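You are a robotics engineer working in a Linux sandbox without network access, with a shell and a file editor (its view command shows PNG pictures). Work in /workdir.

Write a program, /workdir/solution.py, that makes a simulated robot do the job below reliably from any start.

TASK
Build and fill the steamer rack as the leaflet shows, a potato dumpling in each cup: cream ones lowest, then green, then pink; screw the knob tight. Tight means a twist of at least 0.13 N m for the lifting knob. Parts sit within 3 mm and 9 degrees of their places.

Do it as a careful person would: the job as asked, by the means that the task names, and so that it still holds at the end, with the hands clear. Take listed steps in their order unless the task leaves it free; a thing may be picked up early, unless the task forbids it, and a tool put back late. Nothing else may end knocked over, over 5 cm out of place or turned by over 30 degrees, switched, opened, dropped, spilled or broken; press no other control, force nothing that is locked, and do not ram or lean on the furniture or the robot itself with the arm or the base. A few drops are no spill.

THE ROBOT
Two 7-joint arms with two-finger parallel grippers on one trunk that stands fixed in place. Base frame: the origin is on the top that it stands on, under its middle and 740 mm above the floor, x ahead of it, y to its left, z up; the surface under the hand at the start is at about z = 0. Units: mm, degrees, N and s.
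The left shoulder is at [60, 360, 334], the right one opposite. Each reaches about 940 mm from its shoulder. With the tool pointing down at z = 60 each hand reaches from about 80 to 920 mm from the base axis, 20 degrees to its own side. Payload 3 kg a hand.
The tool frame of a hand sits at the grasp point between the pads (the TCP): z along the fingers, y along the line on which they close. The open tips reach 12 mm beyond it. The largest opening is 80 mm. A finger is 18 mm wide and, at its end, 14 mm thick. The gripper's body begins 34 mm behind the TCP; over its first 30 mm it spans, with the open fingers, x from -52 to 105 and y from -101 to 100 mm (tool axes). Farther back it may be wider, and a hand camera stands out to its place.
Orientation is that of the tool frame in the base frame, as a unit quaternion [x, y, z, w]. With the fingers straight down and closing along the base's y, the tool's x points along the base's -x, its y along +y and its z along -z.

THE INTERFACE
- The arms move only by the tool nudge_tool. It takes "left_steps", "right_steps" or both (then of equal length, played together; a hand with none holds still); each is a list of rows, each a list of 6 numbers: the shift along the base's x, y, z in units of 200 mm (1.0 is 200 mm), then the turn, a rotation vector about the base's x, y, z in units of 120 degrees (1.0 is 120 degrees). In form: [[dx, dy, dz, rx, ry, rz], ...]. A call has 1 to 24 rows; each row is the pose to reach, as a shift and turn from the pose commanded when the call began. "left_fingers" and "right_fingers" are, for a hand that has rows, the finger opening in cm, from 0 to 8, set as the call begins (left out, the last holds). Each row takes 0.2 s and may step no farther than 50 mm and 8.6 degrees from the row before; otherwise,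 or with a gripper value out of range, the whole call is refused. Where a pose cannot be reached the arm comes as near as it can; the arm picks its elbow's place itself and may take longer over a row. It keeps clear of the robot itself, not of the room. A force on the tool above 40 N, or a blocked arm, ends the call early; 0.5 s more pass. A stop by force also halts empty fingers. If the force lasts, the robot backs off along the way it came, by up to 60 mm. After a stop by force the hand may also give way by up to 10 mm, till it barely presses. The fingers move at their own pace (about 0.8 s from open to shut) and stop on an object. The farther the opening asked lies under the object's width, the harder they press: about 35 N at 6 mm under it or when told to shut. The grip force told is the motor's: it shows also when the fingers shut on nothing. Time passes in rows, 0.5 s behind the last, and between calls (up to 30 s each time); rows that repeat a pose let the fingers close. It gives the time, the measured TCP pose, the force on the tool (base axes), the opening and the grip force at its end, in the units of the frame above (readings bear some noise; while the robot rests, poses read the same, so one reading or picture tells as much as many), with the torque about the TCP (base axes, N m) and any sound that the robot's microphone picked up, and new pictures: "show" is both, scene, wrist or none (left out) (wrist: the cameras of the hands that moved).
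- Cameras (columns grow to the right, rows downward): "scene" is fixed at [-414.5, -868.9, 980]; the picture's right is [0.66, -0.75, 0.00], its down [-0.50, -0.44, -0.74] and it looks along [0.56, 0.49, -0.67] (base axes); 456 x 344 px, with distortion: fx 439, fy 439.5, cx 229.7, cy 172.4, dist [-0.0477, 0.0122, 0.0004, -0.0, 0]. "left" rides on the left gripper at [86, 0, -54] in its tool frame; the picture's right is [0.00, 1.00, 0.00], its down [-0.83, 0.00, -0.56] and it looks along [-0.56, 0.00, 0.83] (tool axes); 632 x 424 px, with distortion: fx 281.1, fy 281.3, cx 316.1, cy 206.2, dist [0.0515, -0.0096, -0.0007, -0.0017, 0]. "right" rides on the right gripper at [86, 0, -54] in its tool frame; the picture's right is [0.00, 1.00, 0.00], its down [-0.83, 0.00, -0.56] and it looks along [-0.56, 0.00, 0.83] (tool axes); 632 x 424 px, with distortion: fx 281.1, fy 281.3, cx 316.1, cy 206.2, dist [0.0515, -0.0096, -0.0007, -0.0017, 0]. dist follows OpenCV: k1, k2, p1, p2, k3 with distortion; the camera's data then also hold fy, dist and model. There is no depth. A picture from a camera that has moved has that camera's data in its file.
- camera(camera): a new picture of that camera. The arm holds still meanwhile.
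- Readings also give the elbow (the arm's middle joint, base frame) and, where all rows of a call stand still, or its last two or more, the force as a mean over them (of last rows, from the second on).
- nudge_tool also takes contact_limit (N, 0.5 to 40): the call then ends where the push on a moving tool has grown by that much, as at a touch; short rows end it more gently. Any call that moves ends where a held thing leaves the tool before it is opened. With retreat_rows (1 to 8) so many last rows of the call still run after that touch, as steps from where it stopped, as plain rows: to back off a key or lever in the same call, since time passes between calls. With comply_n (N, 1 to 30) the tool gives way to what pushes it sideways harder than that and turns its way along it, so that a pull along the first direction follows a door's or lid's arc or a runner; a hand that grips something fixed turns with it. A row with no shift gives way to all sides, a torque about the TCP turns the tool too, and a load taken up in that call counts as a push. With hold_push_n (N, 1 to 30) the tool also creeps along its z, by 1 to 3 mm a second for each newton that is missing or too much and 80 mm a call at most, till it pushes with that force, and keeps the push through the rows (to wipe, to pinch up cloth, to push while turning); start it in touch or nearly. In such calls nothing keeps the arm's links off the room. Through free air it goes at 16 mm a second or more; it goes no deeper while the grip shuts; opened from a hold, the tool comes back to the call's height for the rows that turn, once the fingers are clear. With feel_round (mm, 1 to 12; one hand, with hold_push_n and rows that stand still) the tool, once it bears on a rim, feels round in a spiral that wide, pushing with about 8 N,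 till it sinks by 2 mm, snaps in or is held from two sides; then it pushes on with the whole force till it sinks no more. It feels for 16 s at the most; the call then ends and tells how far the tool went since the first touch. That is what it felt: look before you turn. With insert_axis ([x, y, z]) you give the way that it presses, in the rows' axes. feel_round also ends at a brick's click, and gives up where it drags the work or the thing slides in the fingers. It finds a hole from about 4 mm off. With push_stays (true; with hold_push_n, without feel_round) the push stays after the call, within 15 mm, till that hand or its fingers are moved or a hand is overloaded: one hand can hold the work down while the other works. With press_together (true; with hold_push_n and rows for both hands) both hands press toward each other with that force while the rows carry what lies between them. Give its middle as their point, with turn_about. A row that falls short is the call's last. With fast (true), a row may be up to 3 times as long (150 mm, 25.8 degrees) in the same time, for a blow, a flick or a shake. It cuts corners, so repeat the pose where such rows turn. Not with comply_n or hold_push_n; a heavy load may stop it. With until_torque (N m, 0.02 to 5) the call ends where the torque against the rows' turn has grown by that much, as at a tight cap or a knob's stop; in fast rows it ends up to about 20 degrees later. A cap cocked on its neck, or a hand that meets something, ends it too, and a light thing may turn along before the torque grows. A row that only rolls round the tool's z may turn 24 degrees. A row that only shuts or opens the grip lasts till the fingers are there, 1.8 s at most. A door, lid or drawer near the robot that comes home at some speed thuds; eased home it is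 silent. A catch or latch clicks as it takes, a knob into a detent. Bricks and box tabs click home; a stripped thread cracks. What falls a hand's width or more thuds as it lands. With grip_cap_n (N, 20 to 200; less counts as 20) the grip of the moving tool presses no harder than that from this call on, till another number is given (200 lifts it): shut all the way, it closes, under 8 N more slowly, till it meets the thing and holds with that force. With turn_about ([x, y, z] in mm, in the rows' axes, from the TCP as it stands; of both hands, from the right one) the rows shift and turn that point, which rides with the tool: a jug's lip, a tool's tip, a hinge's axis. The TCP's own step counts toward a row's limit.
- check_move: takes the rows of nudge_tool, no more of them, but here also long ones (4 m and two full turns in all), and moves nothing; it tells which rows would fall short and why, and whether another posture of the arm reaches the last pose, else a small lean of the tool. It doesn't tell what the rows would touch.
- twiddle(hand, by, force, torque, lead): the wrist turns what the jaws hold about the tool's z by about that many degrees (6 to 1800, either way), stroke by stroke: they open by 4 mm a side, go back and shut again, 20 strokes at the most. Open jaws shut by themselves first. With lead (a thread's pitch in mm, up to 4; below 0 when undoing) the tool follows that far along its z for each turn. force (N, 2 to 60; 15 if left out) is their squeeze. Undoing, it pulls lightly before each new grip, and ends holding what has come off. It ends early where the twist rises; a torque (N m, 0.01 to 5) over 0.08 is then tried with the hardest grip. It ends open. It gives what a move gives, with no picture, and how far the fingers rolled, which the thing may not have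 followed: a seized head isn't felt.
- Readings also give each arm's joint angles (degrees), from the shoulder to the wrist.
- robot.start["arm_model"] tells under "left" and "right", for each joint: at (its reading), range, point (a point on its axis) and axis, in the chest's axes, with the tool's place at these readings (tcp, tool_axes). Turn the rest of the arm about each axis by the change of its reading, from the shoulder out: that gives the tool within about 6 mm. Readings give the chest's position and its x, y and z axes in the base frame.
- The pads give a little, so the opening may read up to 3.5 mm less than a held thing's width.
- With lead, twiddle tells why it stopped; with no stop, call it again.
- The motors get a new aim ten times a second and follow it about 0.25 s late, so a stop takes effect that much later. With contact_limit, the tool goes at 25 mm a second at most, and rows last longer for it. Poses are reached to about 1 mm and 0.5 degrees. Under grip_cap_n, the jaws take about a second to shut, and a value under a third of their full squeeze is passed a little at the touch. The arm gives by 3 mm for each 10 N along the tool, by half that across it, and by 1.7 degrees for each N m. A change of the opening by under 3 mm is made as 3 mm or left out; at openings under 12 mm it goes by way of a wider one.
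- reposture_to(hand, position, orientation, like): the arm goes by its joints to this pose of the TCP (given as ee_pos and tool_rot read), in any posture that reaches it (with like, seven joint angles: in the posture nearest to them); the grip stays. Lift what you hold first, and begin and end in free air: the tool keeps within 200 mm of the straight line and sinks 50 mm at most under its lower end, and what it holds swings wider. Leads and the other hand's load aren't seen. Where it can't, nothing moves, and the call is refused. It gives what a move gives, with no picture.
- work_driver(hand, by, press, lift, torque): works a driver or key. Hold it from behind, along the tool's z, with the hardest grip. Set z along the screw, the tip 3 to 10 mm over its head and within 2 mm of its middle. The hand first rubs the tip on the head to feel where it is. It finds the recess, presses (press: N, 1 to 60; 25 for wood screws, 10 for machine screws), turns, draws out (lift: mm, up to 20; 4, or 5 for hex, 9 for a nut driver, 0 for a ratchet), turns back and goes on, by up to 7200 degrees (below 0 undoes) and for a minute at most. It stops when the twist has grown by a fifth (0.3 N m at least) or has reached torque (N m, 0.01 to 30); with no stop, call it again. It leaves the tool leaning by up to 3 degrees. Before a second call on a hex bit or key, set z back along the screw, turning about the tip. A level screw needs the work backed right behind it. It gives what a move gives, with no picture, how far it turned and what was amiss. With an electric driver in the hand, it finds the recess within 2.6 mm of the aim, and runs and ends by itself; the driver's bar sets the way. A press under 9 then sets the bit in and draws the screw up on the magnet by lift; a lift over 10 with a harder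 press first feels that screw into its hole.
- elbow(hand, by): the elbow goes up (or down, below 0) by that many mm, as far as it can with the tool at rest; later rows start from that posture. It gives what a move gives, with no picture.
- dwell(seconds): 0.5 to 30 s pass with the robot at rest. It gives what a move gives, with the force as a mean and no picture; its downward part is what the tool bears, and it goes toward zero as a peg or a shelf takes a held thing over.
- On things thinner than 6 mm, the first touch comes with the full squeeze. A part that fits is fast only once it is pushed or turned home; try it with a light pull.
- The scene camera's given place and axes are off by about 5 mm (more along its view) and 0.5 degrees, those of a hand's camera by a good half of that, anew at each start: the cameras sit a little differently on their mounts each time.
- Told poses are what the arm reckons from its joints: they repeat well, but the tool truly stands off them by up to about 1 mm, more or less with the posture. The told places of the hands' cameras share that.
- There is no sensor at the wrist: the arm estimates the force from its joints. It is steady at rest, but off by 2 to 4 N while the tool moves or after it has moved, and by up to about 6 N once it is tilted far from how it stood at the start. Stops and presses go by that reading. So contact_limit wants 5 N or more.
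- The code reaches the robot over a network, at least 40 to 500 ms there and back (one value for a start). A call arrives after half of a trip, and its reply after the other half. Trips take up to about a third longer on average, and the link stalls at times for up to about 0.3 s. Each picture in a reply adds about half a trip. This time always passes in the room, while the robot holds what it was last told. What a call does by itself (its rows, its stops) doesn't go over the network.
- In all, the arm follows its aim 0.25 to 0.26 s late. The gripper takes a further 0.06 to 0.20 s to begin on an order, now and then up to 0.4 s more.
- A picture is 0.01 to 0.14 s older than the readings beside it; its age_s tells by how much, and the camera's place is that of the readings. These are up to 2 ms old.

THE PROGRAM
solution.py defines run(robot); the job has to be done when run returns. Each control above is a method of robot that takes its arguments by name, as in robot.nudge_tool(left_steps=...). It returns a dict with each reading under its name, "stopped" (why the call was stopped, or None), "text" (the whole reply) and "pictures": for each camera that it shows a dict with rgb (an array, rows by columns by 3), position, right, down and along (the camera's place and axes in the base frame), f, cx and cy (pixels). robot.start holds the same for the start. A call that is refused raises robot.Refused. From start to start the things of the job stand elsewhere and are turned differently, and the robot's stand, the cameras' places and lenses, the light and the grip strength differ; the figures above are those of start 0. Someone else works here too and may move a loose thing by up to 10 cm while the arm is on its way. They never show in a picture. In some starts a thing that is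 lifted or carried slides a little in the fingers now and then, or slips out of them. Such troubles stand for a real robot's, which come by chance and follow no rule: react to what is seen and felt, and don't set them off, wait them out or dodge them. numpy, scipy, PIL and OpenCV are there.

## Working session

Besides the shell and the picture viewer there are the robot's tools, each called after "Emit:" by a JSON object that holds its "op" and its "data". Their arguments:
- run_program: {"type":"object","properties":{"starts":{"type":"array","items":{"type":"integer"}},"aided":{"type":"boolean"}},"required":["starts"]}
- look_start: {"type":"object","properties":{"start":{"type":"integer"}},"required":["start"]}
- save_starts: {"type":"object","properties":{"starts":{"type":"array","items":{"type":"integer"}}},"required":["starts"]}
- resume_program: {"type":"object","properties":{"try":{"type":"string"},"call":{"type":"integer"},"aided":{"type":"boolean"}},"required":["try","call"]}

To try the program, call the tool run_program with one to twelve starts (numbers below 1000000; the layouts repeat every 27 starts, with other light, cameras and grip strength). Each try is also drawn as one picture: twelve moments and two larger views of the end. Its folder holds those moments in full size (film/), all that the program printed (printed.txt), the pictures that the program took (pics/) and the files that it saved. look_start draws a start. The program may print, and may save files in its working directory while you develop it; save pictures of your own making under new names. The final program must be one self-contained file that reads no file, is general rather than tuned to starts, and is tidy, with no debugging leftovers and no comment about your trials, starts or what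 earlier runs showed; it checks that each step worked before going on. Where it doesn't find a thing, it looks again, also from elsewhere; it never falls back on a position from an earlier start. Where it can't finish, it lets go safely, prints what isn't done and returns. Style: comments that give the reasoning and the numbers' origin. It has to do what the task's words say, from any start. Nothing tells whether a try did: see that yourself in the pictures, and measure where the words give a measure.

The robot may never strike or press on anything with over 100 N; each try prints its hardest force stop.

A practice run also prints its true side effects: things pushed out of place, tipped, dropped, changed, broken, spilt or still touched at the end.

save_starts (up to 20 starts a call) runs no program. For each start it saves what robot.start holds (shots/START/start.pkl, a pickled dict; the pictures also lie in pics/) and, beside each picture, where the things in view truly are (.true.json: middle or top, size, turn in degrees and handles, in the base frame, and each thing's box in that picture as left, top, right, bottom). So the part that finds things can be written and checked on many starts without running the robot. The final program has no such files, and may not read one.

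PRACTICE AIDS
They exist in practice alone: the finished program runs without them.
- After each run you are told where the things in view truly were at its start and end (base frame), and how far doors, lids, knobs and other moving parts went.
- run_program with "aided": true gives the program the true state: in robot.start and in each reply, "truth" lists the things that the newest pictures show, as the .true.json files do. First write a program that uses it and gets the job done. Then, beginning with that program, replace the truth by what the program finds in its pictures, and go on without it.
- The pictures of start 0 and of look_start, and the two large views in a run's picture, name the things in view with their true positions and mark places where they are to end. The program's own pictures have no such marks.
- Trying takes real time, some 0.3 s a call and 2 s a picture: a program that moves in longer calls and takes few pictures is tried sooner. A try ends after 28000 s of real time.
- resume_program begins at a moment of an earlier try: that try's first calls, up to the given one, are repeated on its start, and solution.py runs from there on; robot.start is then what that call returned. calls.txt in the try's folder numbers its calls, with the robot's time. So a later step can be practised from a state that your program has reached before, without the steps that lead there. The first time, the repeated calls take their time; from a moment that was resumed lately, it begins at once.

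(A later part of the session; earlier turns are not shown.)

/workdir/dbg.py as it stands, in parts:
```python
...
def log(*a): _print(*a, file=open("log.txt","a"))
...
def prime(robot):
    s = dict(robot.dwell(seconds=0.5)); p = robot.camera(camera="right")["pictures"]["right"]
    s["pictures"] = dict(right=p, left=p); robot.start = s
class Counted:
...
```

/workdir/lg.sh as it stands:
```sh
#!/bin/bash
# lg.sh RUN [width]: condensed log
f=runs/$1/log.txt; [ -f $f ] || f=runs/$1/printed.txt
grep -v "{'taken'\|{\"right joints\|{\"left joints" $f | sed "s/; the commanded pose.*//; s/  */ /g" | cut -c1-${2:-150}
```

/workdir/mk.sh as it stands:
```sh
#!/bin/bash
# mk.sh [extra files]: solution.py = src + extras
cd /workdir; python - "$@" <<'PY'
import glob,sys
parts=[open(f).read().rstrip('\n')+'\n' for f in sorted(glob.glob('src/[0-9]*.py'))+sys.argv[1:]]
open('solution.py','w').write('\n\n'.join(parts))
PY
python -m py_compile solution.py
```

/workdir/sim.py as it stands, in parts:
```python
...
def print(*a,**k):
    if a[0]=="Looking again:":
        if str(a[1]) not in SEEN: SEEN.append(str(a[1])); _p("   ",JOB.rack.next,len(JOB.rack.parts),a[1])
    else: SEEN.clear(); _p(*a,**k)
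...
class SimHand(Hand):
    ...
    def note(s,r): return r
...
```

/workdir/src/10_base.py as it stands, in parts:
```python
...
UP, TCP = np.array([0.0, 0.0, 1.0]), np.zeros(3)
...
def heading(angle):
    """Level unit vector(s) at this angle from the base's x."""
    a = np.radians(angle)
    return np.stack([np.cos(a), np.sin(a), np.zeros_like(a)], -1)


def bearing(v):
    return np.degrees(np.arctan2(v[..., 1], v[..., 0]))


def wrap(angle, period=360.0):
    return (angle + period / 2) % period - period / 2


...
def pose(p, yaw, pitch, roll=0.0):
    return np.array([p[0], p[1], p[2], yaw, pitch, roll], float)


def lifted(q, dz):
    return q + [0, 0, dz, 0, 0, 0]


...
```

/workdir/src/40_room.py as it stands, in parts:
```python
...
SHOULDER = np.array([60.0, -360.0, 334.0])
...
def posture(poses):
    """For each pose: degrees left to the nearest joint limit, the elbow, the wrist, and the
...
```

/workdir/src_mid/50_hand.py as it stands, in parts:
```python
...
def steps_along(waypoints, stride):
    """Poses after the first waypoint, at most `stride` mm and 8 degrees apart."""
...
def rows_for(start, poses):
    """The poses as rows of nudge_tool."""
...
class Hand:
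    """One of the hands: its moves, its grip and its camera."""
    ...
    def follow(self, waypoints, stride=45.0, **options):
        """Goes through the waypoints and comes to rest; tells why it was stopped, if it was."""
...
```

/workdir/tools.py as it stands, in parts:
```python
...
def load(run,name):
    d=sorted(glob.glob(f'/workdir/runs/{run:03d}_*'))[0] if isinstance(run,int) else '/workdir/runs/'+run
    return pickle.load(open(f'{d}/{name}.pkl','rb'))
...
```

Emit:
{"op": "run_program", "data": {"starts": [140,141,142,143,144,145,146,147,148,149,150,151], "aided": true}}

```text
start 140: the program ran to its end; ended at 1679 s after 814 calls; force stops 0; side effects: none; picture: runs/046_start140/film.png
truly, at the start (base frame, mm): steamer foot middle [328.0, -199.0, 94.0], turned -88.0 degrees; plain dumpling middle [230.0, -583.0, 25.0], turned -92.0 degrees; plain dumpling middle [374.0, -589.0, 25.0], turned -92.0 degrees; plain dumpling middle [302.0, -586.0, 25.0], turned -92.0 degrees; plain dumpling middle [235.0, -448.0, 25.0], turned -92.0 degrees; steamer tray middle [257.0, -28.0, 9.0], turned -86.0 degrees; spacer tube middle [198.0, -143.0, 14.0], turned -112.0 degrees; spinach dumpling middle [376.0, -521.0, 25.0], turned -92.0 degrees; spinach dumpling middle [382.0, -385.0, 25.0], turned -92.0 degrees; spinach dumpling middle [232.0, -516.0, 25.0], turned -92.0 degrees; spinach dumpling middle [304.0, -518.0, 25.0], turned -92.0 degrees; steamer tray middle [460.0, -10.0, 9.0], turned -104.0 degrees; spacer tube middle [177.0, -195.0, 14.0], turned -92.0 degrees; beet dumpling middle [307.0, -450.0, 25.0], turned -92.0 degrees; beet dumpling middle [379.0, -453.0, 25.0], turned -92.0 degrees; beet dumpling middle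 [238.0, -380.0, 25.0], turned -92.0 degrees
truly, at the end (base frame, mm): steamer foot middle [371.0, -187.0, 94.0], turned -61.0 degrees; plain dumpling middle [326.0, -175.0, 41.0], turned 47.0 degrees; plain dumpling middle [383.0, -142.0, 41.0], turned -42.0 degrees; steamer tray middle [371.0, -187.0, 33.0], turned -61.0 degrees; spinach dumpling middle [325.0, -177.0, 87.0], turned 12.0 degrees; spinach dumpling middle [382.0, -142.0, 87.0], turned -4.0 degrees; steamer tray middle [371.0, -187.0, 79.0], turned -148.0 degrees; beet dumpling middle [385.0, -142.0, 133.0], turned -38.0 degrees; beet dumpling middle [327.0, -173.0, 133.0], turned 21.0 degrees; steamer tray middle [371.0, -187.0, 125.0], turned -61.0 degrees; drip cover middle [371.0, -187.0, 169.0], turned -152.0 degrees; lifting knob middle [371.0, -187.0, 190.0], turned -137.0 degrees; steamer leaflet middle [668.0, -265.0, 133.0], turned -91.0 degrees

start 141: the program ran to its end; ended at 1332 s after 717 calls; force stops 0; side effects: none; picture: runs/046_start141/film.png
truly, at the start (base frame, mm): steamer foot middle [337.0, -196.0, 94.0], turned -83.0 degrees; plain dumpling middle [272.0, -618.0, 25.0], turned -71.0 degrees; plain dumpling middle [409.0, -571.0, 25.0], turned -71.0 degrees; plain dumpling middle [341.0, -595.0, 25.0], turned -71.0 degrees; plain dumpling middle [228.0, -489.0, 25.0], turned -71.0 degrees; steamer tray middle [257.0, -20.0, 9.0], turned -88.0 degrees; spinach dumpling middle [387.0, -507.0, 25.0], turned -71.0 degrees; spinach dumpling middle [342.0, -378.0, 25.0], turned -71.0 degrees; spinach dumpling middle [250.0, -554.0, 25.0], turned -71.0 degrees; spinach dumpling middle [318.0, -530.0, 25.0], turned -71.0 degrees; steamer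 tray middle [460.0, -10.0, 9.0], turned -104.0 degrees; spacer tube middle [206.0, -215.0, 14.0], turned -94.0 degrees; beet dumpling middle [296.0, -466.0, 25.0], turned -71.0 degrees; beet dumpling middle [364.0, -443.0, 25.0], turned -71.0 degrees; beet dumpling middle [206.0, -425.0, 25.0], turned -71.0 degrees; beet dumpling middle [274.0, -402.0, 25.0], turned -71.0 degrees
truly, at the end (base frame, mm): steamer foot middle [371.0, -188.0, 94.0], turned -61.0 degrees; plain dumpling middle [357.0, -233.0, 41.0], turned -116.0 degrees; plain dumpling middle [326.0, -175.0, 41.0], turned 59.0 degrees; steamer tray middle [371.0, -188.0, 79.0], turned -150.0 degrees; spinach dumpling middle [327.0, -176.0, 87.0], turned 9.0 degrees; spinach dumpling middle [358.0, -233.0, 87.0], turned -130.0 degrees; steamer tray middle [371.0, -188.0, 33.0], turned -152.0 degrees; beet dumpling middle [415.0, -201.0, 133.0], turned -48.0 degrees; beet dumpling middle [357.0, -233.0, 133.0], turned -134.0 degrees; beet dumpling middle [326.0, -175.0, 133.0], turned 52.0 degrees; steamer tray middle [371.0, -188.0, 125.0], turned -61.0 degrees; drip cover middle [371.0, -188.0, 169.0], turned -151.0 degrees; lifting knob middle [371.0, -188.0, 190.0], turned -128.0 degrees; steamer leaflet middle [689.0, -179.0, 133.0], turned -85.0 degrees

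start 142: the program ran to its end; ended at 1576 s after 845 calls; force stops 0; side effects: none; picture: runs/046_start142/film.png
truly, at the start (base frame, mm): steamer foot middle [393.0, -225.0, 94.0], turned -108.0 degrees; plain dumpling middle [223.0, -590.0, 25.0], turned -101.0 degrees; plain dumpling middle [365.0, -617.0, 25.0], turned -101.0 degrees; plain dumpling middle [294.0, -603.0, 25.0], turned -101.0 degrees; plain dumpling middle [249.0, -456.0, 25.0], turned -101.0 degrees; steamer tray middle [267.0, -36.0, 9.0], turned -89.0 degrees; spacer tube middle [273.0, -258.0, 14.0], turned -66.0 degrees; spinach dumpling middle [378.0, -550.0, 25.0], turned -101.0 degrees; spinach dumpling middle [404.0, -417.0, 25.0], turned -101.0 degrees; spinach dumpling middle [236.0, -523.0, 25.0], turned -101.0 degrees; spinach dumpling middle [307.0, -537.0, 25.0], turned -101.0 degrees; steamer tray middle [455.0, -20.0, 9.0], turned -103.0 degrees; spacer tube middle [221.0, -159.0, 14.0], turned -110.0 degrees; beet dumpling middle [320.0, -470.0, 25.0], turned -101.0 degrees; beet dumpling middle [391.0, -484.0, 25.0], turned -101.0 degrees; beet dumpling middle [262.0, -389.0, 25.0], turned -101.0 degrees
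truly, at the end (base frame, mm): steamer foot middle [404.0, -234.0, 94.0], turned -70.0 degrees; steamer tray middle [404.0, -234.0, 79.0], turned -160.0 degrees; steamer tray middle [404.0, -234.0, 33.0], turned -163.0 degrees; beet dumpling middle [362.0, -215.0, 133.0], turned 7.0 degrees; beet dumpling middle [424.0, -192.0, 133.0], turned -53.0 degrees; steamer tray middle [404.0, -234.0, 125.0], turned -70.0 degrees; drip cover middle [404.0, -234.0, 169.0], turned -70.0 degrees; lifting knob middle [404.0, -234.0, 190.0], turned -133.0 degrees; steamer leaflet middle [683.0, -137.0, 133.0], turned -89.0 degrees
Looking again: the knob is not where it seemed to be

start 143: the program ran to its end; ended at 1916 s after 1009 calls; force stops 0; side effects: none; picture: runs/046_start143/film.png
truly, at the start (base frame, mm): steamer foot middle [343.0, -200.0, 94.0], turned -98.0 degrees; plain dumpling middle [202.0, -554.0, 25.0], turned -110.0 degrees; plain dumpling middle [337.0, -602.0, 25.0], turned -110.0 degrees; plain dumpling middle [270.0, -578.0, 25.0], turned -110.0 degrees; plain dumpling middle [248.0, -426.0, 25.0], turned -110.0 degrees; steamer tray middle [275.0, -20.0, 9.0], turned -82.0 degrees; spacer tube middle [191.0, -141.0, 14.0], turned -116.0 degrees; spinach dumpling middle [360.0, -538.0, 25.0], turned -110.0 degrees; spinach dumpling middle [406.0, -410.0, 25.0], turned -110.0 degrees; spinach dumpling middle [225.0, -490.0, 25.0], turned -110.0 degrees; spinach dumpling middle [293.0, -514.0, 25.0], turned -110.0 degrees; steamer tray middle [460.0, -10.0, 9.0], turned -104.0 degrees; spacer tube middle [192.0, -208.0, 14.0], turned -99.0 degrees; beet dumpling middle [316.0, -450.0, 25.0], turned -110.0 degrees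; beet dumpling middle [383.0, -474.0, 25.0], turned -110.0 degrees; beet dumpling middle [271.0, -362.0, 25.0], turned -110.0 degrees
truly, at the end (base frame, mm): steamer foot middle [354.0, -178.0, 94.0], turned -58.0 degrees; plain dumpling middle [344.0, -225.0, 41.0], turned -121.0 degrees; plain dumpling middle [307.0, -167.0, 41.0], turned 172.0 degrees; steamer tray middle [354.0, -178.0, 33.0], turned -148.0 degrees; spinach dumpling middle [307.0, -168.0, 87.0], turned -9.0 degrees; spinach dumpling middle [343.0, -223.0, 87.0], turned -117.0 degrees; steamer tray middle [354.0, -178.0, 79.0], turned -148.0 degrees; beet dumpling middle [400.0, -190.0, 133.0], turned -88.0 degrees; beet dumpling middle [342.0, -224.0, 133.0], turned -173.0 degrees; beet dumpling middle [309.0, -168.0, 133.0], turned -14.0 degrees; steamer tray middle [354.0, -178.0, 125.0], turned -58.0 degrees; drip cover middle [354.0, -178.0, 169.0], turned -58.0 degrees; lifting knob middle [354.0, -178.0, 190.0], turned 160.0 degrees; steamer leaflet middle [676.0, -180.0, 133.0], turned -89.0 degrees
Looking again: the cream dumpling is not in the fingers as it was
Looking again: a move was cut short: stopped in row 5 (right hand): the held thing left the tool; the com
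Looking again: a move was cut short: stopped in row 5 (right hand): the held thing left the tool; the com
Looking again: a move was cut short: stopped in row 6 (right hand): the held thing left the tool; the com

start 144: the program ran to its end; ended at 1704 s after 865 calls; force stops 0; side effects: none; picture: runs/046_start144/film.png
truly, at the start (base frame, mm): steamer foot middle [333.0, -230.0, 94.0], turned -89.0 degrees; plain dumpling middle [226.0, -611.0, 25.0], turned -94.0 degrees; plain dumpling middle [370.0, -621.0, 25.0], turned -94.0 degrees; plain dumpling middle [298.0, -616.0, 25.0], turned -94.0 degrees; plain dumpling middle [236.0, -475.0, 25.0], turned -94.0 degrees; steamer tray middle [253.0, -17.0, 9.0], turned -93.0 degrees; spacer tube middle [232.0, -129.0, 14.0], turned -82.0 degrees; spinach dumpling middle [375.0, -554.0, 25.0], turned -94.0 degrees; spinach dumpling middle [385.0, -418.0, 25.0], turned -94.0 degrees; spinach dumpling middle [231.0, -543.0, 25.0], turned -94.0 degrees; spinach dumpling middle [303.0, -548.0, 25.0], turned -94.0 degrees; steamer tray middle [474.0, -19.0, 9.0], turned -103.0 degrees; beet dumpling middle [308.0, -481.0, 25.0], turned -94.0 degrees; beet dumpling middle [380.0, -486.0, 25.0], turned -94.0 degrees; beet dumpling middle [241.0, -407.0, 25.0], turned -94.0 degrees; beet dumpling middle [313.0, -413.0, 25.0], turned -94.0 degrees
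truly, at the end (base frame, mm): steamer foot middle [387.0, -202.0, 94.0], turned -64.0 degrees; plain dumpling middle [372.0, -245.0, 41.0], turned -142.0 degrees; steamer tray middle [387.0, -202.0, 79.0], turned -154.0 degrees; spinach dumpling middle [372.0, -246.0, 87.0], turned -114.0 degrees; steamer tray middle [387.0, -202.0, 33.0], turned -154.0 degrees; beet dumpling middle [343.0, -186.0, 133.0], turned 12.0 degrees; beet dumpling middle [371.0, -246.0, 133.0], turned -178.0 degrees; steamer tray middle [387.0, -202.0, 125.0], turned -64.0 degrees; drip cover middle [387.0, -202.0, 169.0], turned -63.0 degrees; lifting knob middle [387.0, -202.0, 190.0], turned -134.0 degrees; steamer leaflet middle [692.0, -225.0, 133.0], turned -93.0 degrees
Looking again: the pink dumpling is not in the fingers as it was

start 145: the program ran to its end; ended at 1350 s after 796 calls; force stops 0; side effects: none; picture: runs/046_start145/film.png
truly, at the start (base frame, mm): steamer foot middle [396.0, -215.0, 94.0], turned -102.0 degrees; plain dumpling middle [270.0, -609.0, 25.0], turned -72.0 degrees; plain dumpling middle [406.0, -564.0, 25.0], turned -72.0 degrees; plain dumpling middle [338.0, -587.0, 25.0], turned -72.0 degrees; plain dumpling middle [227.0, -480.0, 25.0], turned -72.0 degrees; steamer tray middle [261.0, -19.0, 9.0], turned -95.0 degrees; spinach dumpling middle [385.0, -499.0, 25.0], turned -72.0 degrees; spinach dumpling middle [342.0, -370.0, 25.0], turned -72.0 degrees; spinach dumpling middle [248.0, -545.0, 25.0], turned -72.0 degrees; spinach dumpling middle [317.0, -522.0, 25.0], turned -72.0 degrees; steamer tray middle [474.0, -21.0, 9.0], turned -106.0 degrees; beet dumpling middle [295.0, -458.0, 25.0], turned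 -72.0 degrees; beet dumpling middle [364.0, -435.0, 25.0], turned -72.0 degrees; beet dumpling middle [205.0, -416.0, 25.0], turned -72.0 degrees; beet dumpling middle [274.0, -393.0, 25.0], turned -72.0 degrees; steamer tray middle [245.0, 176.0, 9.0], turned -72.0 degrees
truly, at the end (base frame, mm): steamer foot middle [388.0, -201.0, 94.0], turned -64.0 degrees; plain dumpling middle [372.0, -245.0, 41.0], turned -106.0 degrees; steamer tray middle [387.0, -200.0, 79.0], turned -154.0 degrees; spinach dumpling middle [372.0, -245.0, 87.0], turned -105.0 degrees; steamer tray middle [388.0, -200.0, 33.0], turned -154.0 degrees; beet dumpling middle [372.0, -246.0, 133.0], turned -141.0 degrees; beet dumpling middle [344.0, -186.0, 133.0], turned 45.0 degrees; steamer tray middle [388.0, -201.0, 125.0], turned -63.0 degrees; drip cover middle [388.0, -201.0, 169.0], turned -64.0 degrees; lifting knob middle [388.0, -201.0, 190.0], turned -126.0 degrees; steamer leaflet middle [706.0, -188.0, 133.0], turned -88.0 degrees
Looking again: the fingers do not press on the dumpling

start 146: the program ran to its end; ended at 349 s after 720 calls; force stops 0; side effects: none; picture: runs/046_start146/film.png
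truly, at the start (base frame, mm): steamer foot middle [333.0, -199.0, 94.0], turned -94.0 degrees; plain dumpling middle [241.0, -617.0, 25.0], turned -89.0 degrees; plain dumpling middle [385.0, -615.0, 25.0], turned -89.0 degrees; plain dumpling middle [313.0, -616.0, 25.0], turned -89.0 degrees; plain dumpling middle [239.0, -481.0, 25.0], turned -89.0 degrees; steamer tray middle [257.0, -21.0, 9.0], turned -87.0 degrees; spacer tube middle [188.0, -156.0, 14.0], turned -94.0 degrees; spinach dumpling middle [384.0, -547.0, 25.0], turned -89.0 degrees; spinach dumpling middle [383.0, -411.0, 25.0], turned -89.0 degrees; spinach dumpling middle [240.0, -549.0, 25.0], turned -89.0 degrees; spinach dumpling middle [312.0, -548.0, 25.0], turned -89.0 degrees; steamer tray middle [454.0, -18.0, 9.0], turned -94.0 degrees; spacer tube middle [228.0, -169.0, 14.0], turned -97.0 degrees; beet dumpling middle [311.0, -480.0, 25.0], turned -89.0 degrees; beet dumpling middle [383.0, -479.0, 25.0], turned -89.0 degrees; beet dumpling middle [239.0, -413.0, 25.0], turned -89.0 degrees
truly, at the end (base frame, mm): steamer foot middle [418.0, -235.0, 94.0], turned -64.0 degrees; plain dumpling middle [241.0, -617.0, 25.0], turned -89.0 degrees; plain dumpling middle [313.0, -616.0, 25.0], turned -89.0 degrees; plain dumpling middle [239.0, -481.0, 25.0], turned -89.0 degrees; steamer tray middle [257.0, -21.0, 9.0], turned -87.0 degrees; spacer tube middle [188.0, -156.0, 14.0], turned -94.0 degrees; spinach dumpling middle [383.0, -411.0, 25.0], turned -89.0 degrees; spinach dumpling middle [240.0, -549.0, 25.0], turned -89.0 degrees; steamer tray middle [454.0, -18.0, 9.0], turned -94.0 degrees; spacer tube middle [228.0, -169.0, 14.0], turned -97.0 degrees; steamer tray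 middle [201.0, 190.0, 9.0], turned -49.0 degrees; drip cover middle [419.0, 167.0, 7.0], turned -74.0 degrees; lifting knob middle [515.0, -482.0, 14.0], turned -70.0 degrees; dumpling board middle [312.0, -514.0, 5.0], turned -89.0 degrees
Looking again: there is no room to take the tray
Looking again: a move was cut short: out of reach
Looking again: there is no clear way
Looking again: there is no clear way
Looking again: there is no clear way
Looking again: there is no clear way
Looking again: there is no clear way
Looking again: there is no clear way
Looking again: there is no clear way
Looking again: there is no clear way
Looking again: there is no clear way
Looking again: there is no clear way
Not done: the leaflet's steps from the tray on.

start 147: the program ran to its end; ended at 1297 s after 766 calls; force stops 0; side effects: none; picture: runs/046_start147/film.png
truly, at the start (base frame, mm): steamer foot middle [378.0, -217.0, 94.0], turned -78.0 degrees; plain dumpling middle [227.0, -615.0, 25.0], turned -85.0 degrees; plain dumpling middle [370.0, -601.0, 25.0], turned -85.0 degrees; plain dumpling middle [299.0, -608.0, 25.0], turned -85.0 degrees; plain dumpling middle [214.0, -479.0, 25.0], turned -85.0 degrees; steamer tray middle [276.0, -30.0, 9.0], turned -84.0 degrees; spacer tube middle [244.0, -160.0, 14.0], turned -81.0 degrees; spinach dumpling middle [364.0, -533.0, 25.0], turned -85.0 degrees; spinach dumpling middle [351.0, -398.0, 25.0], turned -85.0 degrees; spinach dumpling middle [220.0, -547.0, 25.0], turned -85.0 degrees; spinach dumpling middle [292.0, -540.0, 25.0], turned -85.0 degrees; steamer tray middle [491.0, -21.0, 9.0], turned -102.0 degrees; beet dumpling middle [286.0, -472.0, 25.0], turned -85.0 degrees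; beet dumpling middle [357.0, -465.0, 25.0], turned -85.0 degrees; beet dumpling middle [207.0, -411.0, 25.0], turned -85.0 degrees; beet dumpling middle [279.0, -405.0, 25.0], turned -85.0 degrees
truly, at the end (base frame, mm): steamer foot middle [397.0, -217.0, 94.0], turned -68.0 degrees; plain dumpling middle [379.0, -261.0, 41.0], turned -140.0 degrees; plain dumpling middle [354.0, -199.0, 41.0], turned 42.0 degrees; steamer tray middle [397.0, -217.0, 79.0], turned -156.0 degrees; spinach dumpling middle [354.0, -200.0, 87.0], turned 6.0 degrees; spinach dumpling middle [381.0, -260.0, 87.0], turned -107.0 degrees; steamer tray middle [397.0, -217.0, 33.0], turned -158.0 degrees; beet dumpling middle [440.0, -236.0, 133.0], turned -54.0 degrees; beet dumpling middle [354.0, -200.0, 133.0], turned 12.0 degrees; beet dumpling middle [379.0, -261.0, 133.0], turned -153.0 degrees; steamer tray middle [397.0, -218.0, 125.0], turned -68.0 degrees; drip cover middle [397.0, -218.0, 169.0], turned -67.0 degrees; lifting knob middle [397.0, -217.0, 190.0], turned -157.0 degrees; steamer leaflet middle [703.0, -110.0, 133.0], turned -92.0 degrees

start 148: the program ran to its end; ended at 1645 s after 935 calls; force stops 0; side effects: none; picture: runs/046_start148/film.png
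truly, at the start (base frame, mm): steamer foot middle [345.0, -219.0, 94.0], turned -113.0 degrees; plain dumpling middle [399.0, -592.0, 25.0], turned -87.0 degrees; plain dumpling middle [327.0, -596.0, 25.0], turned -87.0 degrees; plain dumpling middle [248.0, -464.0, 25.0], turned -87.0 degrees; steamer tray middle [248.0, -20.0, 9.0], turned -82.0 degrees; spacer tube middle [167.0, -185.0, 14.0], turned -59.0 degrees; spinach dumpling middle [395.0, -524.0, 25.0], turned -87.0 degrees; spinach dumpling middle [388.0, -389.0, 25.0], turned -87.0 degrees; spinach dumpling middle [323.0, -528.0, 25.0], turned -87.0 degrees; steamer tray middle [436.0, -8.0, 9.0], turned -94.0 degrees; spacer tube middle [213.0, -154.0, 14.0], turned -95.0 degrees; beet dumpling middle [320.0, -460.0, 25.0], turned -87.0 degrees; beet dumpling middle [392.0, -456.0, 25.0], turned -87.0 degrees; beet dumpling middle [244.0, -396.0, 25.0], turned -87.0 degrees; beet dumpling middle [316.0, -392.0, 25.0], turned -87.0 degrees; steamer tray middle [186.0, 175.0, 9.0], turned -37.0 degrees
truly, at the end (base frame, mm): steamer foot middle [390.0, -202.0, 94.0], turned -64.0 degrees; plain dumpling middle [346.0, -187.0, 41.0], turned 43.0 degrees; steamer tray middle [390.0, -202.0, 79.0], turned -62.0 degrees; spinach dumpling middle [344.0, -186.0, 87.0], turned -19.0 degrees; steamer tray middle [390.0, -201.0, 33.0], turned -154.0 degrees; beet dumpling middle [346.0, -186.0, 133.0], turned 19.0 degrees; beet dumpling middle [405.0, -157.0, 133.0], turned -37.0 degrees; steamer tray middle [390.0, -202.0, 125.0], turned -64.0 degrees; drip cover middle [390.0, -202.0, 169.0], turned -154.0 degrees; lifting knob middle [390.0, -202.0, 190.0], turned -152.0 degrees; steamer leaflet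 middle [672.0, -201.0, 133.0], turned -92.0 degrees
Looking again: the rack has been moved
Looking again: a move was cut short: stopped in row 6 (right hand): the held thing left the tool; the com
Looking again: the rack has been moved

start 149: the program ran to its end; ended at 1380 s after 1207 calls; force stops 0; side effects: none; picture: runs/046_start149/film.png
truly, at the start (base frame, mm): steamer foot middle [350.0, -215.0, 94.0], turned -62.0 degrees; plain dumpling middle [254.0, -621.0, 25.0], turned -69.0 degrees; plain dumpling middle [388.0, -569.0, 25.0], turned -69.0 degrees; plain dumpling middle [321.0, -595.0, 25.0], turned -69.0 degrees; plain dumpling middle [205.0, -495.0, 25.0], turned -69.0 degrees; steamer tray middle [263.0, -23.0, 9.0], turned -93.0 degrees; spacer tube middle [164.0, -220.0, 14.0], turned -118.0 degrees; spinach dumpling middle [363.0, -505.0, 25.0], turned -69.0 degrees; spinach dumpling middle [314.0, -379.0, 25.0], turned -69.0 degrees; spinach dumpling middle [229.0, -558.0, 25.0], turned -69.0 degrees; spinach dumpling middle [296.0, -532.0, 25.0], turned -69.0 degrees; steamer tray middle [476.0, -12.0, 9.0], turned -95.0 degrees; beet dumpling middle [272.0, -469.0, 25.0], turned -69.0 degrees; beet dumpling middle [339.0, -442.0, 25.0], turned -69.0 degrees; beet dumpling middle [180.0, -432.0, 25.0], turned -69.0 degrees; beet dumpling middle [247.0, -405.0, 25.0], turned -69.0 degrees
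truly, at the end (base frame, mm): steamer foot middle [379.0, -182.0, 94.0], turned -62.0 degrees; plain dumpling middle [365.0, -229.0, 42.0], turned -106.0 degrees; plain dumpling middle [393.0, -137.0, 42.0], turned -24.0 degrees; plain dumpling middle [334.0, -170.0, 42.0], turned 66.0 degrees; plain dumpling middle [238.0, -438.0, 29.0], turned 43.0 degrees; steamer tray middle [263.0, -23.0, 9.0], turned -93.0 degrees; spacer tube middle [164.0, -220.0, 14.0], turned -118.0 degrees; spinach dumpling middle [363.0, -505.0, 25.0], turned -69.0 degrees; spinach dumpling middle [314.0, -379.0, 25.0], turned -69.0 degrees; spinach dumpling middle [230.0, -558.0, 24.0], turned -69.0 degrees; spinach dumpling middle [297.0, -532.0, 25.0], turned -69.0 degrees; steamer tray middle [379.0, -183.0, 33.0], turned -152.0 degrees; spacer tube middle [200.0, -137.0, 14.0], turned -111.0 degrees; beet dumpling middle [272.0, -469.0, 24.0], turned -69.0 degrees; beet dumpling middle [339.0, -442.0, 25.0], turned -69.0 degrees; beet dumpling middle [165.0, -414.0, 24.0], turned -14.0 degrees
Looking again: a move was cut short: stopped in row 6 (right hand): the held thing left the tool; the com
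Looking again: the cream dumpling is not in the fingers as it was
Looking again: there is no clear way
Looking again: there is no clear way
Looking again: there is no clear way
Looking again: there is no clear way
Looking again: there is no clear way
Looking again: there is no clear way
Looking again: there is no clear way
Looking again: there is no clear way
Looking again: there is no clear way
Looking again: there is no clear way
Looking again: there is no clear way
Not done: the leaflet's steps from the cream dumpling on.

start 150: the program ran to its end; ended at 1313 s after 744 calls; force stops 0; side effects: none; picture: runs/046_start150/film.png
truly, at the start (base frame, mm): steamer foot middle [377.0, -229.0, 94.0], turned -108.0 degrees; plain dumpling middle [250.0, -588.0, 25.0], turned -89.0 degrees; plain dumpling middle [394.0, -584.0, 25.0], turned -89.0 degrees; plain dumpling middle [322.0, -586.0, 25.0], turned -89.0 degrees; plain dumpling middle [247.0, -452.0, 25.0], turned -89.0 degrees; steamer tray middle [267.0, -16.0, 9.0], turned -86.0 degrees; spacer tube middle [178.0, -161.0, 14.0], turned -118.0 degrees; spinach dumpling middle [393.0, -516.0, 25.0], turned -89.0 degrees; spinach dumpling middle [390.0, -380.0, 25.0], turned -89.0 degrees; spinach dumpling middle [249.0, -520.0, 25.0], turned -89.0 degrees; spinach dumpling middle [321.0, -518.0, 25.0], turned -89.0 degrees; steamer tray middle [460.0, -10.0, 9.0], turned -104.0 degrees; spacer tube middle [258.0, -197.0, 14.0], turned -89.0 degrees; beet dumpling middle [319.0, -450.0, 25.0], turned -89.0 degrees; beet dumpling middle [391.0, -448.0, 25.0], turned -89.0 degrees; beet dumpling middle [246.0, -384.0, 25.0], turned -89.0 degrees
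truly, at the end (base frame, mm): steamer foot middle [387.0, -200.0, 94.0], turned -66.0 degrees; plain dumpling middle [371.0, -244.0, 41.0], turned -116.0 degrees; steamer tray middle [387.0, -200.0, 79.0], turned -155.0 degrees; spinach dumpling middle [343.0, -184.0, 87.0], turned -20.0 degrees; spinach dumpling middle [371.0, -243.0, 87.0], turned -118.0 degrees; steamer tray middle [388.0, -200.0, 33.0], turned -155.0 degrees; beet dumpling middle [344.0, -184.0, 133.0], turned 17.0 degrees; beet dumpling middle [431.0, -217.0, 133.0], turned -96.0 degrees; beet dumpling middle [371.0, -243.0, 133.0], turned -125.0 degrees; steamer tray middle [387.0, -200.0, 125.0], turned -65.0 degrees; drip cover middle [388.0, -200.0, 169.0], turned -157.0 degrees; lifting knob middle [387.0, -200.0, 190.0], turned -179.0 degrees; steamer leaflet middle [699.0, -95.0, 133.0], turned -89.0 degrees

start 151: the program ran to its end; ended at 1308 s after 745 calls; force stops 0; side effects: none; picture: runs/046_start151/film.png
truly, at the start (base frame, mm): steamer foot middle [321.0, -235.0, 94.0], turned -88.0 degrees; plain dumpling middle [210.0, -574.0, 25.0], turned -101.0 degrees; plain dumpling middle [351.0, -601.0, 25.0], turned -101.0 degrees; plain dumpling middle [280.0, -588.0, 25.0], turned -101.0 degrees; plain dumpling middle [235.0, -440.0, 25.0], turned -101.0 degrees; steamer tray middle [226.0, -25.0, 9.0], turned -97.0 degrees; spacer tube middle [223.0, -147.0, 14.0], turned -94.0 degrees; spinach dumpling middle [364.0, -534.0, 25.0], turned -101.0 degrees; spinach dumpling middle [390.0, -401.0, 25.0], turned -101.0 degrees; spinach dumpling middle [223.0, -507.0, 25.0], turned -101.0 degrees; spinach dumpling middle [293.0, -521.0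, 25.0], turned -101.0 degrees; steamer tray middle [464.0, -65.0, 9.0], turned -92.0 degrees; spacer tube middle [216.0, -195.0, 14.0], turned -75.0 degrees; beet dumpling middle [306.0, -454.0, 25.0], turned -101.0 degrees; beet dumpling middle [377.0, -468.0, 25.0], turned -101.0 degrees; beet dumpling middle [248.0, -374.0, 25.0], turned -101.0 degrees
truly, at the end (base frame, mm): steamer foot middle [394.0, -239.0, 94.0], turned -70.0 degrees; plain dumpling middle [412.0, -196.0, 41.0], turned -42.0 degrees; plain dumpling middle [350.0, -220.0, 41.0], turned 31.0 degrees; steamer tray middle [394.0, -239.0, 79.0], turned -70.0 degrees; spinach dumpling middle [413.0, -197.0, 87.0], turned -55.0 degrees; spinach dumpling middle [352.0, -220.0, 87.0], turned 30.0 degrees; steamer tray middle [394.0, -239.0, 33.0], turned -159.0 degrees; beet dumpling middle [351.0, -219.0, 133.0], turned 7.0 degrees; beet dumpling middle [412.0, -196.0, 133.0], turned -54.0 degrees; beet dumpling middle [372.0, -281.0, 133.0], turned -122.0 degrees; steamer tray middle [394.0, -239.0, 125.0], turned -70.0 degrees; drip cover middle [393.0, -239.0, 169.0], turned -160.0 degrees; lifting knob middle [394.0, -239.0, 190.0], turned -144.0 degrees; steamer leaflet middle [684.0, -192.0, 133.0], turned -90.0 degrees
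```

```bash
cd /workdir; ./lg.sh 046_start146 170 | head -40; cat t69.py; tail -2 runs/046_start146/arm.txt; tail -2 runs/046_start146/refused.txt | cut -c1-600
```

```text
 lumps knob 0.8 1.0 [ 494. -316. 0.]
 lumps knob 0.8 1.0 [ 490. -316. 0.]
 post [-1.1 -0.9 0. ] -4.24
# 0 tray call 29 pic 9 t 38.9 cpu 9
 inspected knob [ 493.17 -314.16 13.24] [ 3.17 1.84 -2.76] 0.0 3.1 010 011 012
 stand [ 333.25 -198.8 0. ] [ 361.74 -192.74 0. ] 33.24 32.92 [ 333.25 -198.8 168. 85.76 0. 0. ] 5.98
 POST? None
 post [ 0. -0.1 0. ] -2.53
# 1 tray call 76 pic 21 t 102.0 cpu 14
 inspected knob [ 493.03 -314.29 13.1 ] [-0.14 -0.13 -2.9 ] 0.0 2.87 022 023 024
 regrip knob [ 493.03 -314.29 0. ] [0. 0. 1.] [ 492.45 -314.13 20.68 -15. -25. 0. ] 6.0
 grip [ 492.45 -314.13 20.68 -15. -25. 0. ] [-0.05 -0.47 0.42] 34.2 29.1
 aside [ 513.99 -481.64 0. ] 51.39 [ 513.82 -482.37 21.16 35. -25. 0. ] 11.0
# 2 tray call 103 pic 24 t 154.7 cpu 18
 inspected knob [ 515.2 -482.02 13.22] [ 0.42 0.11 -2.78] 0.0 3.08 025 026 027
 post [ 0. -0.1 0. ] 0.26
 seen tray [201.39 189.76 -0.25] [-0.96 0.76 -0.25] 40.97
Looking again: there is no room to take the tray
# 3 tray call 130 pic 31 t 196.0 cpu 24
 post [0.2 0.1 0. ] 0.04
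 lumps knob 0.8 1.0 [ 518. -480. 0.]
# 4 tray call 155 pic 39 t 221.4 cpu 29
Looking again: a move was cut short: out of reach
# 5 tray call 169 pic 41 t 256.1 cpu 30
Looking again: there is no clear way
# 6 tray call 219 pic 41 t 261.0 cpu 31
Looking again: there is no clear way
# 7 tray call 269 pic 41 t 269.5 cpu 32
Looking again: there is no clear way
# 8 tray call 319 pic 41 t 277.7 cpu 34
Looking again: there is no clear way
# 9 tray call 369 pic 41 t 286.0 cpu 35
Looking again: there is no clear way
# 10 tray call 419 pic 41 t 294.3 cpu 36
Looking again: there is no clear way
# 11 tray call 469 pic 41 t 302.8 cpu 38
Looking again: there is no clear way
# 12 tray call 519 pic 41 t 311.0 cpu 39
Looking again: there is no clear way
# 13 tray call 569 pic 41 t 319.5 cpu 41
exec(open('dev.py').read())
run=sys.argv[1]; A=np.loadtxt('runs/%s/arm.txt'%run)
for c in map(int,sys.argv[2:]):
    for a in A[A[:,0]<=c][-3:]:
        q=pose_from(a[2:5],Rotation.from_quat(a[5:9]).as_matrix(),40)
        print(int(a[0]),q[:5].round(),'q',a[9:16].round(),'el',a[16:19].round(),'model',posture(q[None])[1][0].round(),'F',a[21:24].round())
    print()
695.000 344.500 213.200 -209.100 60.300 0.464 0.731 0.269 -0.421 71.200 23.900 -56.500 169.200 83.600 79.300 -5.900 179.900 -221.000 604.000 34.200 0.000 1.300 -3.100 1.900
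720.000 348.600 213.200 -209.100 60.300 0.464 0.731 0.269 -0.421 71.200 23.900 -56.500 169.200 83.600 79.300 -5.900 179.900 -221.000 604.000 34.200 0.200 1.300 -3.100 1.900
718 right hand would fall short: row 1, 2, 3, 4, 5, 6, 7, 8, 9, 10, 11, 12, 13, 14, 15, 16, 17 (row 1: the arm would meet the robot's body; short by 19.0 mm and 0.0 degrees; another posture of the arm reaches the last pose)
719 right hand would fall short: row 1, 2, 3, 4, 5, 6, 7, 8, 9, 10, 11, 12, 13, 14, 15, 16 (row 1: the arm would meet the robot's body; short by 19.0 mm and 0.0 degrees; another posture of the arm reaches the last pose)
```

```bash
cd /workdir; ./lg.sh 046_start149 170 | awk '/left the tool/ {f=1} f' | grep -v "^ *\(stud\|wiggled\|rings\|in hand\|lowest\|lowered\|margins\|dots\|low dots\|post\)" | head -42; tail -1 runs/046_start149/arm.txt; tail -2 runs/046_start149/refused.txt | cut -c1-600
```

```text
 ! 82 nudge_tool 122.6 {'stopped': 'stopped in row 6 (right hand): the held thing left the tool
Looking again: a move was cut short: stopped in row 6 (right hand): the held thing left the tool
# 2 tray call 82 pic 19 t 122.6 cpu 15
 POST? None
 lumps knob 0.8 1.0 [ 492. -322. 0.]
# 3 tray call 122 pic 32 t 163.2 cpu 22
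 inspected knob [ 496.22 -318.09 14.02] [ 4.22 3.91 -1.98] 0.0 3.32 033 034 035
 stand [ 326.45 -215.94 0. ] [ 379.24 -183.04 0. ] -0.41 31.31 [ 326.45 -215.94 168. 29.41 -25. 0. ] 8.0
# 4 tray call 152 pic 39 t 210.8 cpu 26
 inspected knob [ 496.26 -318.18 14.06] [ 0.04 -0.09 -1.94] 0.0 3.03 040 041 042
 regrip knob [ 496.26 -318.18 0. ] [0. 0. 1.] [ 495.96 -318.35 19.38 30. -10. 0. ] 6.0
 grip [ 495.96 -318.35 19.38 30. -10. 0. ] [-0.16 -0.15 -0.78] 35.0 32.8
 aside [ 498.33 -398.35 0. ] 79.63 [ 497.79 -398.5 18.61 10. -10. 0. ] 11.0
# 5 tray call 177 pic 42 t 254.4 cpu 29
 inspected knob [ 498.62 -398.03 13.89] [ 0.16 0.24 -2.11] 0.0 3.01 043 044 045
 seen tray [476.44 -12.03 0.42] [-0.87 0.17 0.42] -4.96
 seen tray [476.56 -12.01 0.44] [0.12 0.02 0.44] -4.99
 grip [476.82 -9.02 22. 85.01 -45. 0. ] [-0.42 -0.28 -0.2 ] 24.2 33.2
 seated [ 0.11 0.07 -0.1 ] 0.13 0.13
# 6 tube call 235 pic 55 t 336.3 cpu 34
 seen tube [ 215.47 -227.08 28. ] [ 0.82 -1.5 28. ] 0.0
 grip [ 219.01 -223.55 23. 45. -38. 0. ] [-0.51 -0.05 0.8 ] 21.3 32.7
 wall 0.65
# 7 cream call 262 pic 61 t 383.6 cpu 37
 plan 0 [ 386.44 -569.25 10. ] [ 385.84 -569.14 33.06 -10. -25. 0. ] [ 393.1 -137.77 53.38 35. -25. 0. ]
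 seen cream [ 389.65 -569.18 10. ] [3.21 0.06 0. ] 0.0
 grip [ 389.05 -569.08 33.06 -10. -25. 0. ] [ 0.25 -0.12 0.24] 37.4 1.2
 placed [ 0.18 -0.28 17.8 ]
# 8 cream call 295 pic 66 t 440.0 cpu 42
 plan 2 [ 252.08 -620.86 10. ] [ 251.53 -620.6 33.06 -25. -25. 0. ] [ 365.46 -227.44 53.38 -70. -25. 0. ]
 seen cream [ 255.36 -622.02 10. ] [ 3.27 -1.16 0. ] 0.0
 loose 36.85 36.7 1.0
 grip [ 254.81 -621.76 33.06 -25. -25. 0. ] [-0.31 -0.24 0.64] 36.3 1.5
 placed [ 1.35 -0.38 17.8 ]
# 9 cream call 333 pic 71 t 506.6 cpu 47
 plan 1 [ 319.47 -595.1 10. ] [ 318.87 -595. 33.06 -10. -25. 0. ] [ 334.69 -169.25 53.38 125. -25. 0. ]
 seen cream [ 322.54 -595.62 10. ] [ 3.07 -0.51 0. ] 0.0
 grip [ 321.94 -595.51 33.06 -10. -25. 0. ] [ 0.06 -0.19 0.24] 37.4 1.3
 placed [-0.81 0.05 17.8 ]
# 10 cream call 358 pic 76 t 550.2 cpu 51
 plan 3 [ 203.05 -493.96 10. ] [ 203.61 -494.22 33.22 -25. -35. 0. ] [ 425.49 -196.42 53.69 25. -35. 0. ]
 seen cream [ 205.11 -495.21 10. ] [ 2.06 -1.25 0. ] 0.0
1207.000 1380.300 405.700 -124.800 339.300 -0.527 0.832 -0.092 -0.146 29.800 -11.800 7.900 128.400 -7.400 81.300 -25.100 67.900 -343.100 660.100 46.000 0.100 2.700 2.800 0.400
1204 right hand would fall short: row 23, 24 (row 23: the arm would meet the robot's body; short by 16.0 mm and 0.0 degrees; no clear posture reaches the last pose from here; it does with the tool turned by [-10.0, 6.0, -9.0] degrees about the base axes)
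1205 right hand would fall short: row 23, 24 (row 23: the arm would meet the robot's body; short by 16.0 mm and 0.0 degrees; no clear posture reaches the last pose from here; it does with the tool turned by [-10.0, 6.0, -9.0] degrees about the base axes)
```

```bash
cd /workdir; python t69.py 046_start146 163 166 169 | cut -c1-200; ./lg.sh 046_start149 170 | awk '/^# 10 / {f=1} f' | grep -v "^ *\(stud\|wiggled\|rings\|in hand\|lowest\|lowered\|margins\|dots\|low dots\|post\)" | sed -n 4,30p;  python - <<'E'
import pickle,numpy as np
np.set_printoptions(suppress=True,precision=1)
st=pickle.load(open('/workdir/runs/046_start146/state04.pkl','rb'))
print(st['rack']['post'],[(t['kind'],t['at'],round(t['yaw'])) for t in st['things'] if t['kind'] in('tray','lid','tube')])
E
grep -n "16[0-9] " runs/046_start146/refused.txt | cut -c1-300 | head -5; sed -n 150,170p runs/046_start146/calls.txt | cut -c1-60
```

```text
161 [ 245. -115.  196.   55.  -25.] q [ 45. -14.   8. 154.   1.  65.  -3.] el [  52. -352.  660.] model [  68. -364.  660.] F [ 0. -1.  1.]
162 [244. -79. 196. 160. -11.] q [ 59. -24.   2. 167. -18.  37. -86.] el [  30. -406.  656.] model [  37. -410.  656.] F [ 0. -0.  1.]
163 [ 211.  -90.  196. -110.    0.] q [  83.  -32.  -27.  170.  -21.   42. -174.] el [  84. -469.  641.] model [ 156. -507.  609.] F [ 1. -0.  0.]

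162 [244. -79. 196. 160. -11.] q [ 59. -24.   2. 167. -18.  37. -86.] el [  30. -406.  656.] model [  37. -410.  656.] F [ 0. -0.  1.]
163 [ 211.  -90.  196. -110.    0.] q [  83.  -32.  -27.  170.  -21.   42. -174.] el [  84. -469.  641.] model [ 156. -507.  609.] F [ 1. -0.  0.]
166 [274. -49. 256. 130. -23.] q [ 50. -19.  14. 150. -19.  59. -56.] el [  29. -367.  659.] model [  50. -378.  660.] F [-1.  0. -0.]

167 [305. -79. 257.   3. -47.] q [ 31.   0.   5. 132.  24.  90.  24.] el [ 127. -312.  650.] model [ 126. -310.  650.] F [0. 0. 1.]
168 [ 213. -210.   71.  -65.  -60.] q [ 76.  22. -63. 170.  82.  79.  -4.] el [ 167. -230.  614.] model [ 166. -230.  614.] F [ 1. -2.  3.]
169 [ 213. -209.   60.  -65.  -60.] q [ 74.  26. -58. 169.  84.  81.  -6.] el [ 177. -212.  600.] model [ 197. -293.  623.] F [ 2. -4.  2.]

 loose 36.85 37.4 0.5
 grip [ 205.66 -495.47 33.22 -25. -35. 0. ] [ 0.44 -0.03 -0.12] 36.3 1.1
 ! 384 nudge_tool 598.5 {'heard': 'thud'}
Looking again: the cream dumpling is not in the fingers as it was
# 11 cream call 386 pic 79 t 601.4 cpu 54
 cups {0, 1, 2} {0, 1, 2} []
 lumps knob 0.8 1.0 [ 494. -400. 0.]
# 12 cream call 409 pic 87 t 626.5 cpu 60
 inspected cream [ 238.52 -438.53 29.02] [ 4.22 -1.31 3.02] 60.25 2.96 088 089 090
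 inspected pink [ 166.4 -414.28 25.04] [ 7.63 -2.37 9.04] 1.26 2.55 091 092 093
 inspected knob [ 498.7 -398.06 14.09] [ 4.7 1.94 -1.91] 0.0 3.28 094 095 096
Looking again: there is no clear way
# 13 cream call 495 pic 98 t 714.3 cpu 70
 cups {0, 1, 2} {0, 1, 2} []
 lumps knob 0.8 1.0 [ 494. -400. 0.]
 lumps pink 0.8 1.0 [ 164. -412. 0.]
# 14 cream call 516 pic 105 t 742.8 cpu 76
Looking again: there is no clear way
# 15 cream call 556 pic 107 t 768.0 cpu 78
 cups {0, 1, 2} {0, 1, 2} []
 lumps knob 0.8 0.38 [ 64. -266. 0.]
 lumps knob 0.8 1.0 [ 494. -396. 0.]
# 16 cream call 583 pic 116 t 806.9 cpu 93
Looking again: there is no clear way
# 17 cream call 629 pic 118 t 837.8 cpu 95
 cups {0, 1, 2} {0, 1, 2} []
 lumps knob 0.8 1.0 [ 494. -400. 0.]
[ 417.6 -234.9    0. ] [('lid', array([419.5, 167.3,   0. ]), 0), ('tray', array([455. , -18.2,   0. ]), 0), ('tray', array([257. , -21.2,   0. ]), 0), ('tray', array([200.5, 189.8,   0. ]), 0), ('tube', array([ 228.3, -168.6,    0. ]), 0), ('tube', array([ 222.2, -309.1,    0. ]), 0), ('tube', array([ 187.4, -155.2,    0. ]), 0)]
150 215.4 s check_move
151 218.2 s nudge_tool
152 218.4 s camera
153 218.6 s check_move
154 221.4 s nudge_tool
155 221.5 s camera
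156 224.9 s check_move
157 228.9 s nudge_tool
158 230.3 s nudge_tool
159 230.4 s camera
160 230.7 s check_move
161 234.1 s nudge_tool
162 237.5 s nudge_tool
163 240.9 s nudge_tool
164 241.0 s camera
165 241.4 s check_move
166 245.7 s nudge_tool
167 249.8 s nudge_tool
168 255.2 s nudge_tool
169 256.1 s nudge_tool
170 257.1 s elbow
```

```bash
cd /workdir; cat > ex24.py <<'E'
def run(robot):
    robot=Counted(robot); prime(robot); H=Hand(robot,'right'); H.pose[3]=wrap(H.pose[3])
    def chk(poses):
        return robot.check_move(right_steps=rows_for(H.pose,np.array(poses)))['text']
    log('at',H.pose,H.joints)
    out=bearing(H.pose[:3]-SHOULDER)
    for name,d in [*[('h%d'%a,np.r_[60*heading(out+a),0,0,0]) for a in range(0,360,45)],*[('u%d'%a,np.r_[50*heading(out+a)+35*UP,0,0,0]) for a in (0,45,-45,-90)],('p+',[0,0,0,0,20,0]),('y+',[0,0,0,25,0,0]),('y-',[0,0,0,-25,0,0]),('d',[0,0,-20,0,0,0])]:
        t=chk(steps_along([H.pose,H.pose+d],10)); log(name,t[:110] if 'fall short' in t else 'ok',posture((H.pose+d)[None])[0])
    for by in (300,-60):
        H.note(robot.elbow(hand='right',by=by)); log('elbow',by,H.joints,H.elbow,chk(steps_along([H.pose,lifted(H.pose,200)],20))[:120])
    for a in range(3):
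        s=H.follow([H.pose+np.r_[30*heading(out-45)+15*UP,0,0,0]],stride=10); log(s,H.pose,H.joints,chk(steps_along([H.pose,lifted(H.pose,200)],20))[:120])
E
./mk.sh dbg.py ex24.py
```

```text
(no output)
```

Emit:
{"op": "resume_program", "data": {"try": "046_start146", "call": 170, "aided": true}}

```text
start 146: the program ran to its end; ended at 268 s after 28 calls; force stops 0; side effects: steam foot is still touched; picture: runs/047_start146/film.png
truly, at the start (base frame, mm): steamer foot middle [333.0, -199.0, 94.0], turned -94.0 degrees; plain dumpling middle [241.0, -617.0, 25.0], turned -89.0 degrees; plain dumpling middle [385.0, -615.0, 25.0], turned -89.0 degrees; plain dumpling middle [313.0, -616.0, 25.0], turned -89.0 degrees; plain dumpling middle [239.0, -481.0, 25.0], turned -89.0 degrees; steamer tray middle [257.0, -21.0, 9.0], turned -87.0 degrees; spacer tube middle [188.0, -156.0, 14.0], turned -94.0 degrees; spinach dumpling middle [384.0, -547.0, 25.0], turned -89.0 degrees; spinach dumpling middle [383.0, -411.0, 25.0], turned -89.0 degrees; spinach dumpling middle [240.0, -549.0, 25.0], turned -89.0 degrees; spinach dumpling middle [312.0, -548.0, 25.0], turned -89.0 degrees; steamer tray middle [454.0, -18.0, 9.0], turned -94.0 degrees; spacer tube middle [228.0, -169.0, 14.0], turned -97.0 degrees; beet dumpling middle [311.0, -480.0, 25.0], turned -89.0 degrees; beet dumpling middle [383.0, -479.0, 25.0], turned -89.0 degrees; beet dumpling middle [239.0, -413.0, 25.0], turned -89.0 degrees
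truly, at the end (base frame, mm): steamer foot middle [428.0, -236.0, 100.0], turned -63.0 degrees; steamer tray middle [257.0, -21.0, 9.0], turned -87.0 degrees; spacer tube middle [188.0, -156.0, 14.0], turned -94.0 degrees; spinach dumpling middle [384.0, -547.0, 25.0], turned -89.0 degrees; steamer tray middle [454.0, -18.0, 9.0], turned -94.0 degrees; spacer tube middle [228.0, -169.0, 14.0], turned -97.0 degrees; beet dumpling middle [239.0, -413.0, 25.0], turned -89.0 degrees; steamer tray middle [201.0, 190.0, 9.0], turned -49.0 degrees; spacer tube middle [223.0, -308.0, 14.0], turned -124.0 degrees; drip cover middle [419.0, 167.0, 7.0], turned -74.0 degrees; lifting knob middle [515.0, -482.0, 14.0], turned -70.0 degrees; dumpling board middle [312.0, -514.0, 5.0], turned -89.0 degrees; steamer leaflet middle [689.0, -290.0, 133.0], turned -90.0 degrees
```

```bash
cd /workdir; cut -c1-230 runs/047_start146/log.txt
```

```text
at [ 212.9  -209.     59.9   -64.7   -60.06    0.19] [71.2, 23.9, -56.5, 169.2, 83.6, 79.3, -5.9]
h0 ok [5.66]
h45 ok [-3.7]
h90 right hand would fall short: row 1, 2, 3, 4, 5, 6, 7 (row 1: the arm would meet the robot's body; short by 9.0 [-9.94]
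h135 right hand would fall short: row 1, 2, 3, 4, 5, 6 (row 1: the arm would meet the robot's body; short by 10.0 m [-8.16]
h180 right hand would fall short: row 1, 2, 3, 4, 5, 6 (row 1: the arm would meet the robot's body; short by 10.0 m [-0.78]
h225 right hand would fall short: row 1, 2, 3, 4, 5, 6, 7 (row 1: the arm would meet the robot's body; short by 9.0 [6.15]
h270 ok [9.21]
h315 ok [11.]
u0 ok [5.66]
u45 ok [-2.38]
u-45 ok [7.89]
u-90 ok [6.1]
p+ right hand would fall short: row 3 (row 3: joint 4 at its end (1 is at the shoulder); short by 2.0 mm and 8.0  [-2.37]
y+ ok [11.]
y- right hand would fall short: row 1, 2, 3, 4 (row 1: the arm would meet the robot's body; short by 0.0 mm and 6 [-19.34]
d ok [5.66]
elbow 300 [71.2, 23.9, -56.5, 169.2, 83.6, 79.3, -5.9] [180.1, -221.0, 604.1] right hand would fall short: row 1, 2, 3, 4, 5, 6, 7, 8, 9, 10 (row 1: the arm would meet the robot's body; short by 20.
elbow -60 [88.8, 42.2, -67.4, 169.1, 91.5, 98.5, -6.6] [141.1, -126.2, 547.1] right hand would fall short: row 1, 2, 3, 4, 5, 6, 7, 8, 9, 10 (row 1: the arm would meet the robot's body; short by 10.
None [ 242.8  -209.8    75.3   -64.71  -59.99    0.37] [89.0, 41.9, -72.3, 166.0, 87.4, 99.4, -3.2] every row is in reach
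None [ 272.4  -209.6    90.5   -64.71  -59.99    0.37] [88.5, 41.1, -75.8, 162.5, 83.9, 99.9, 0.2] every row is in reach
None [ 302.1  -210.7   105.4   -64.83  -60.08    0.59] [87.3, 41.1, -78.3, 158.8, 81.7, 101.3, 3.1] every row is in reach
```

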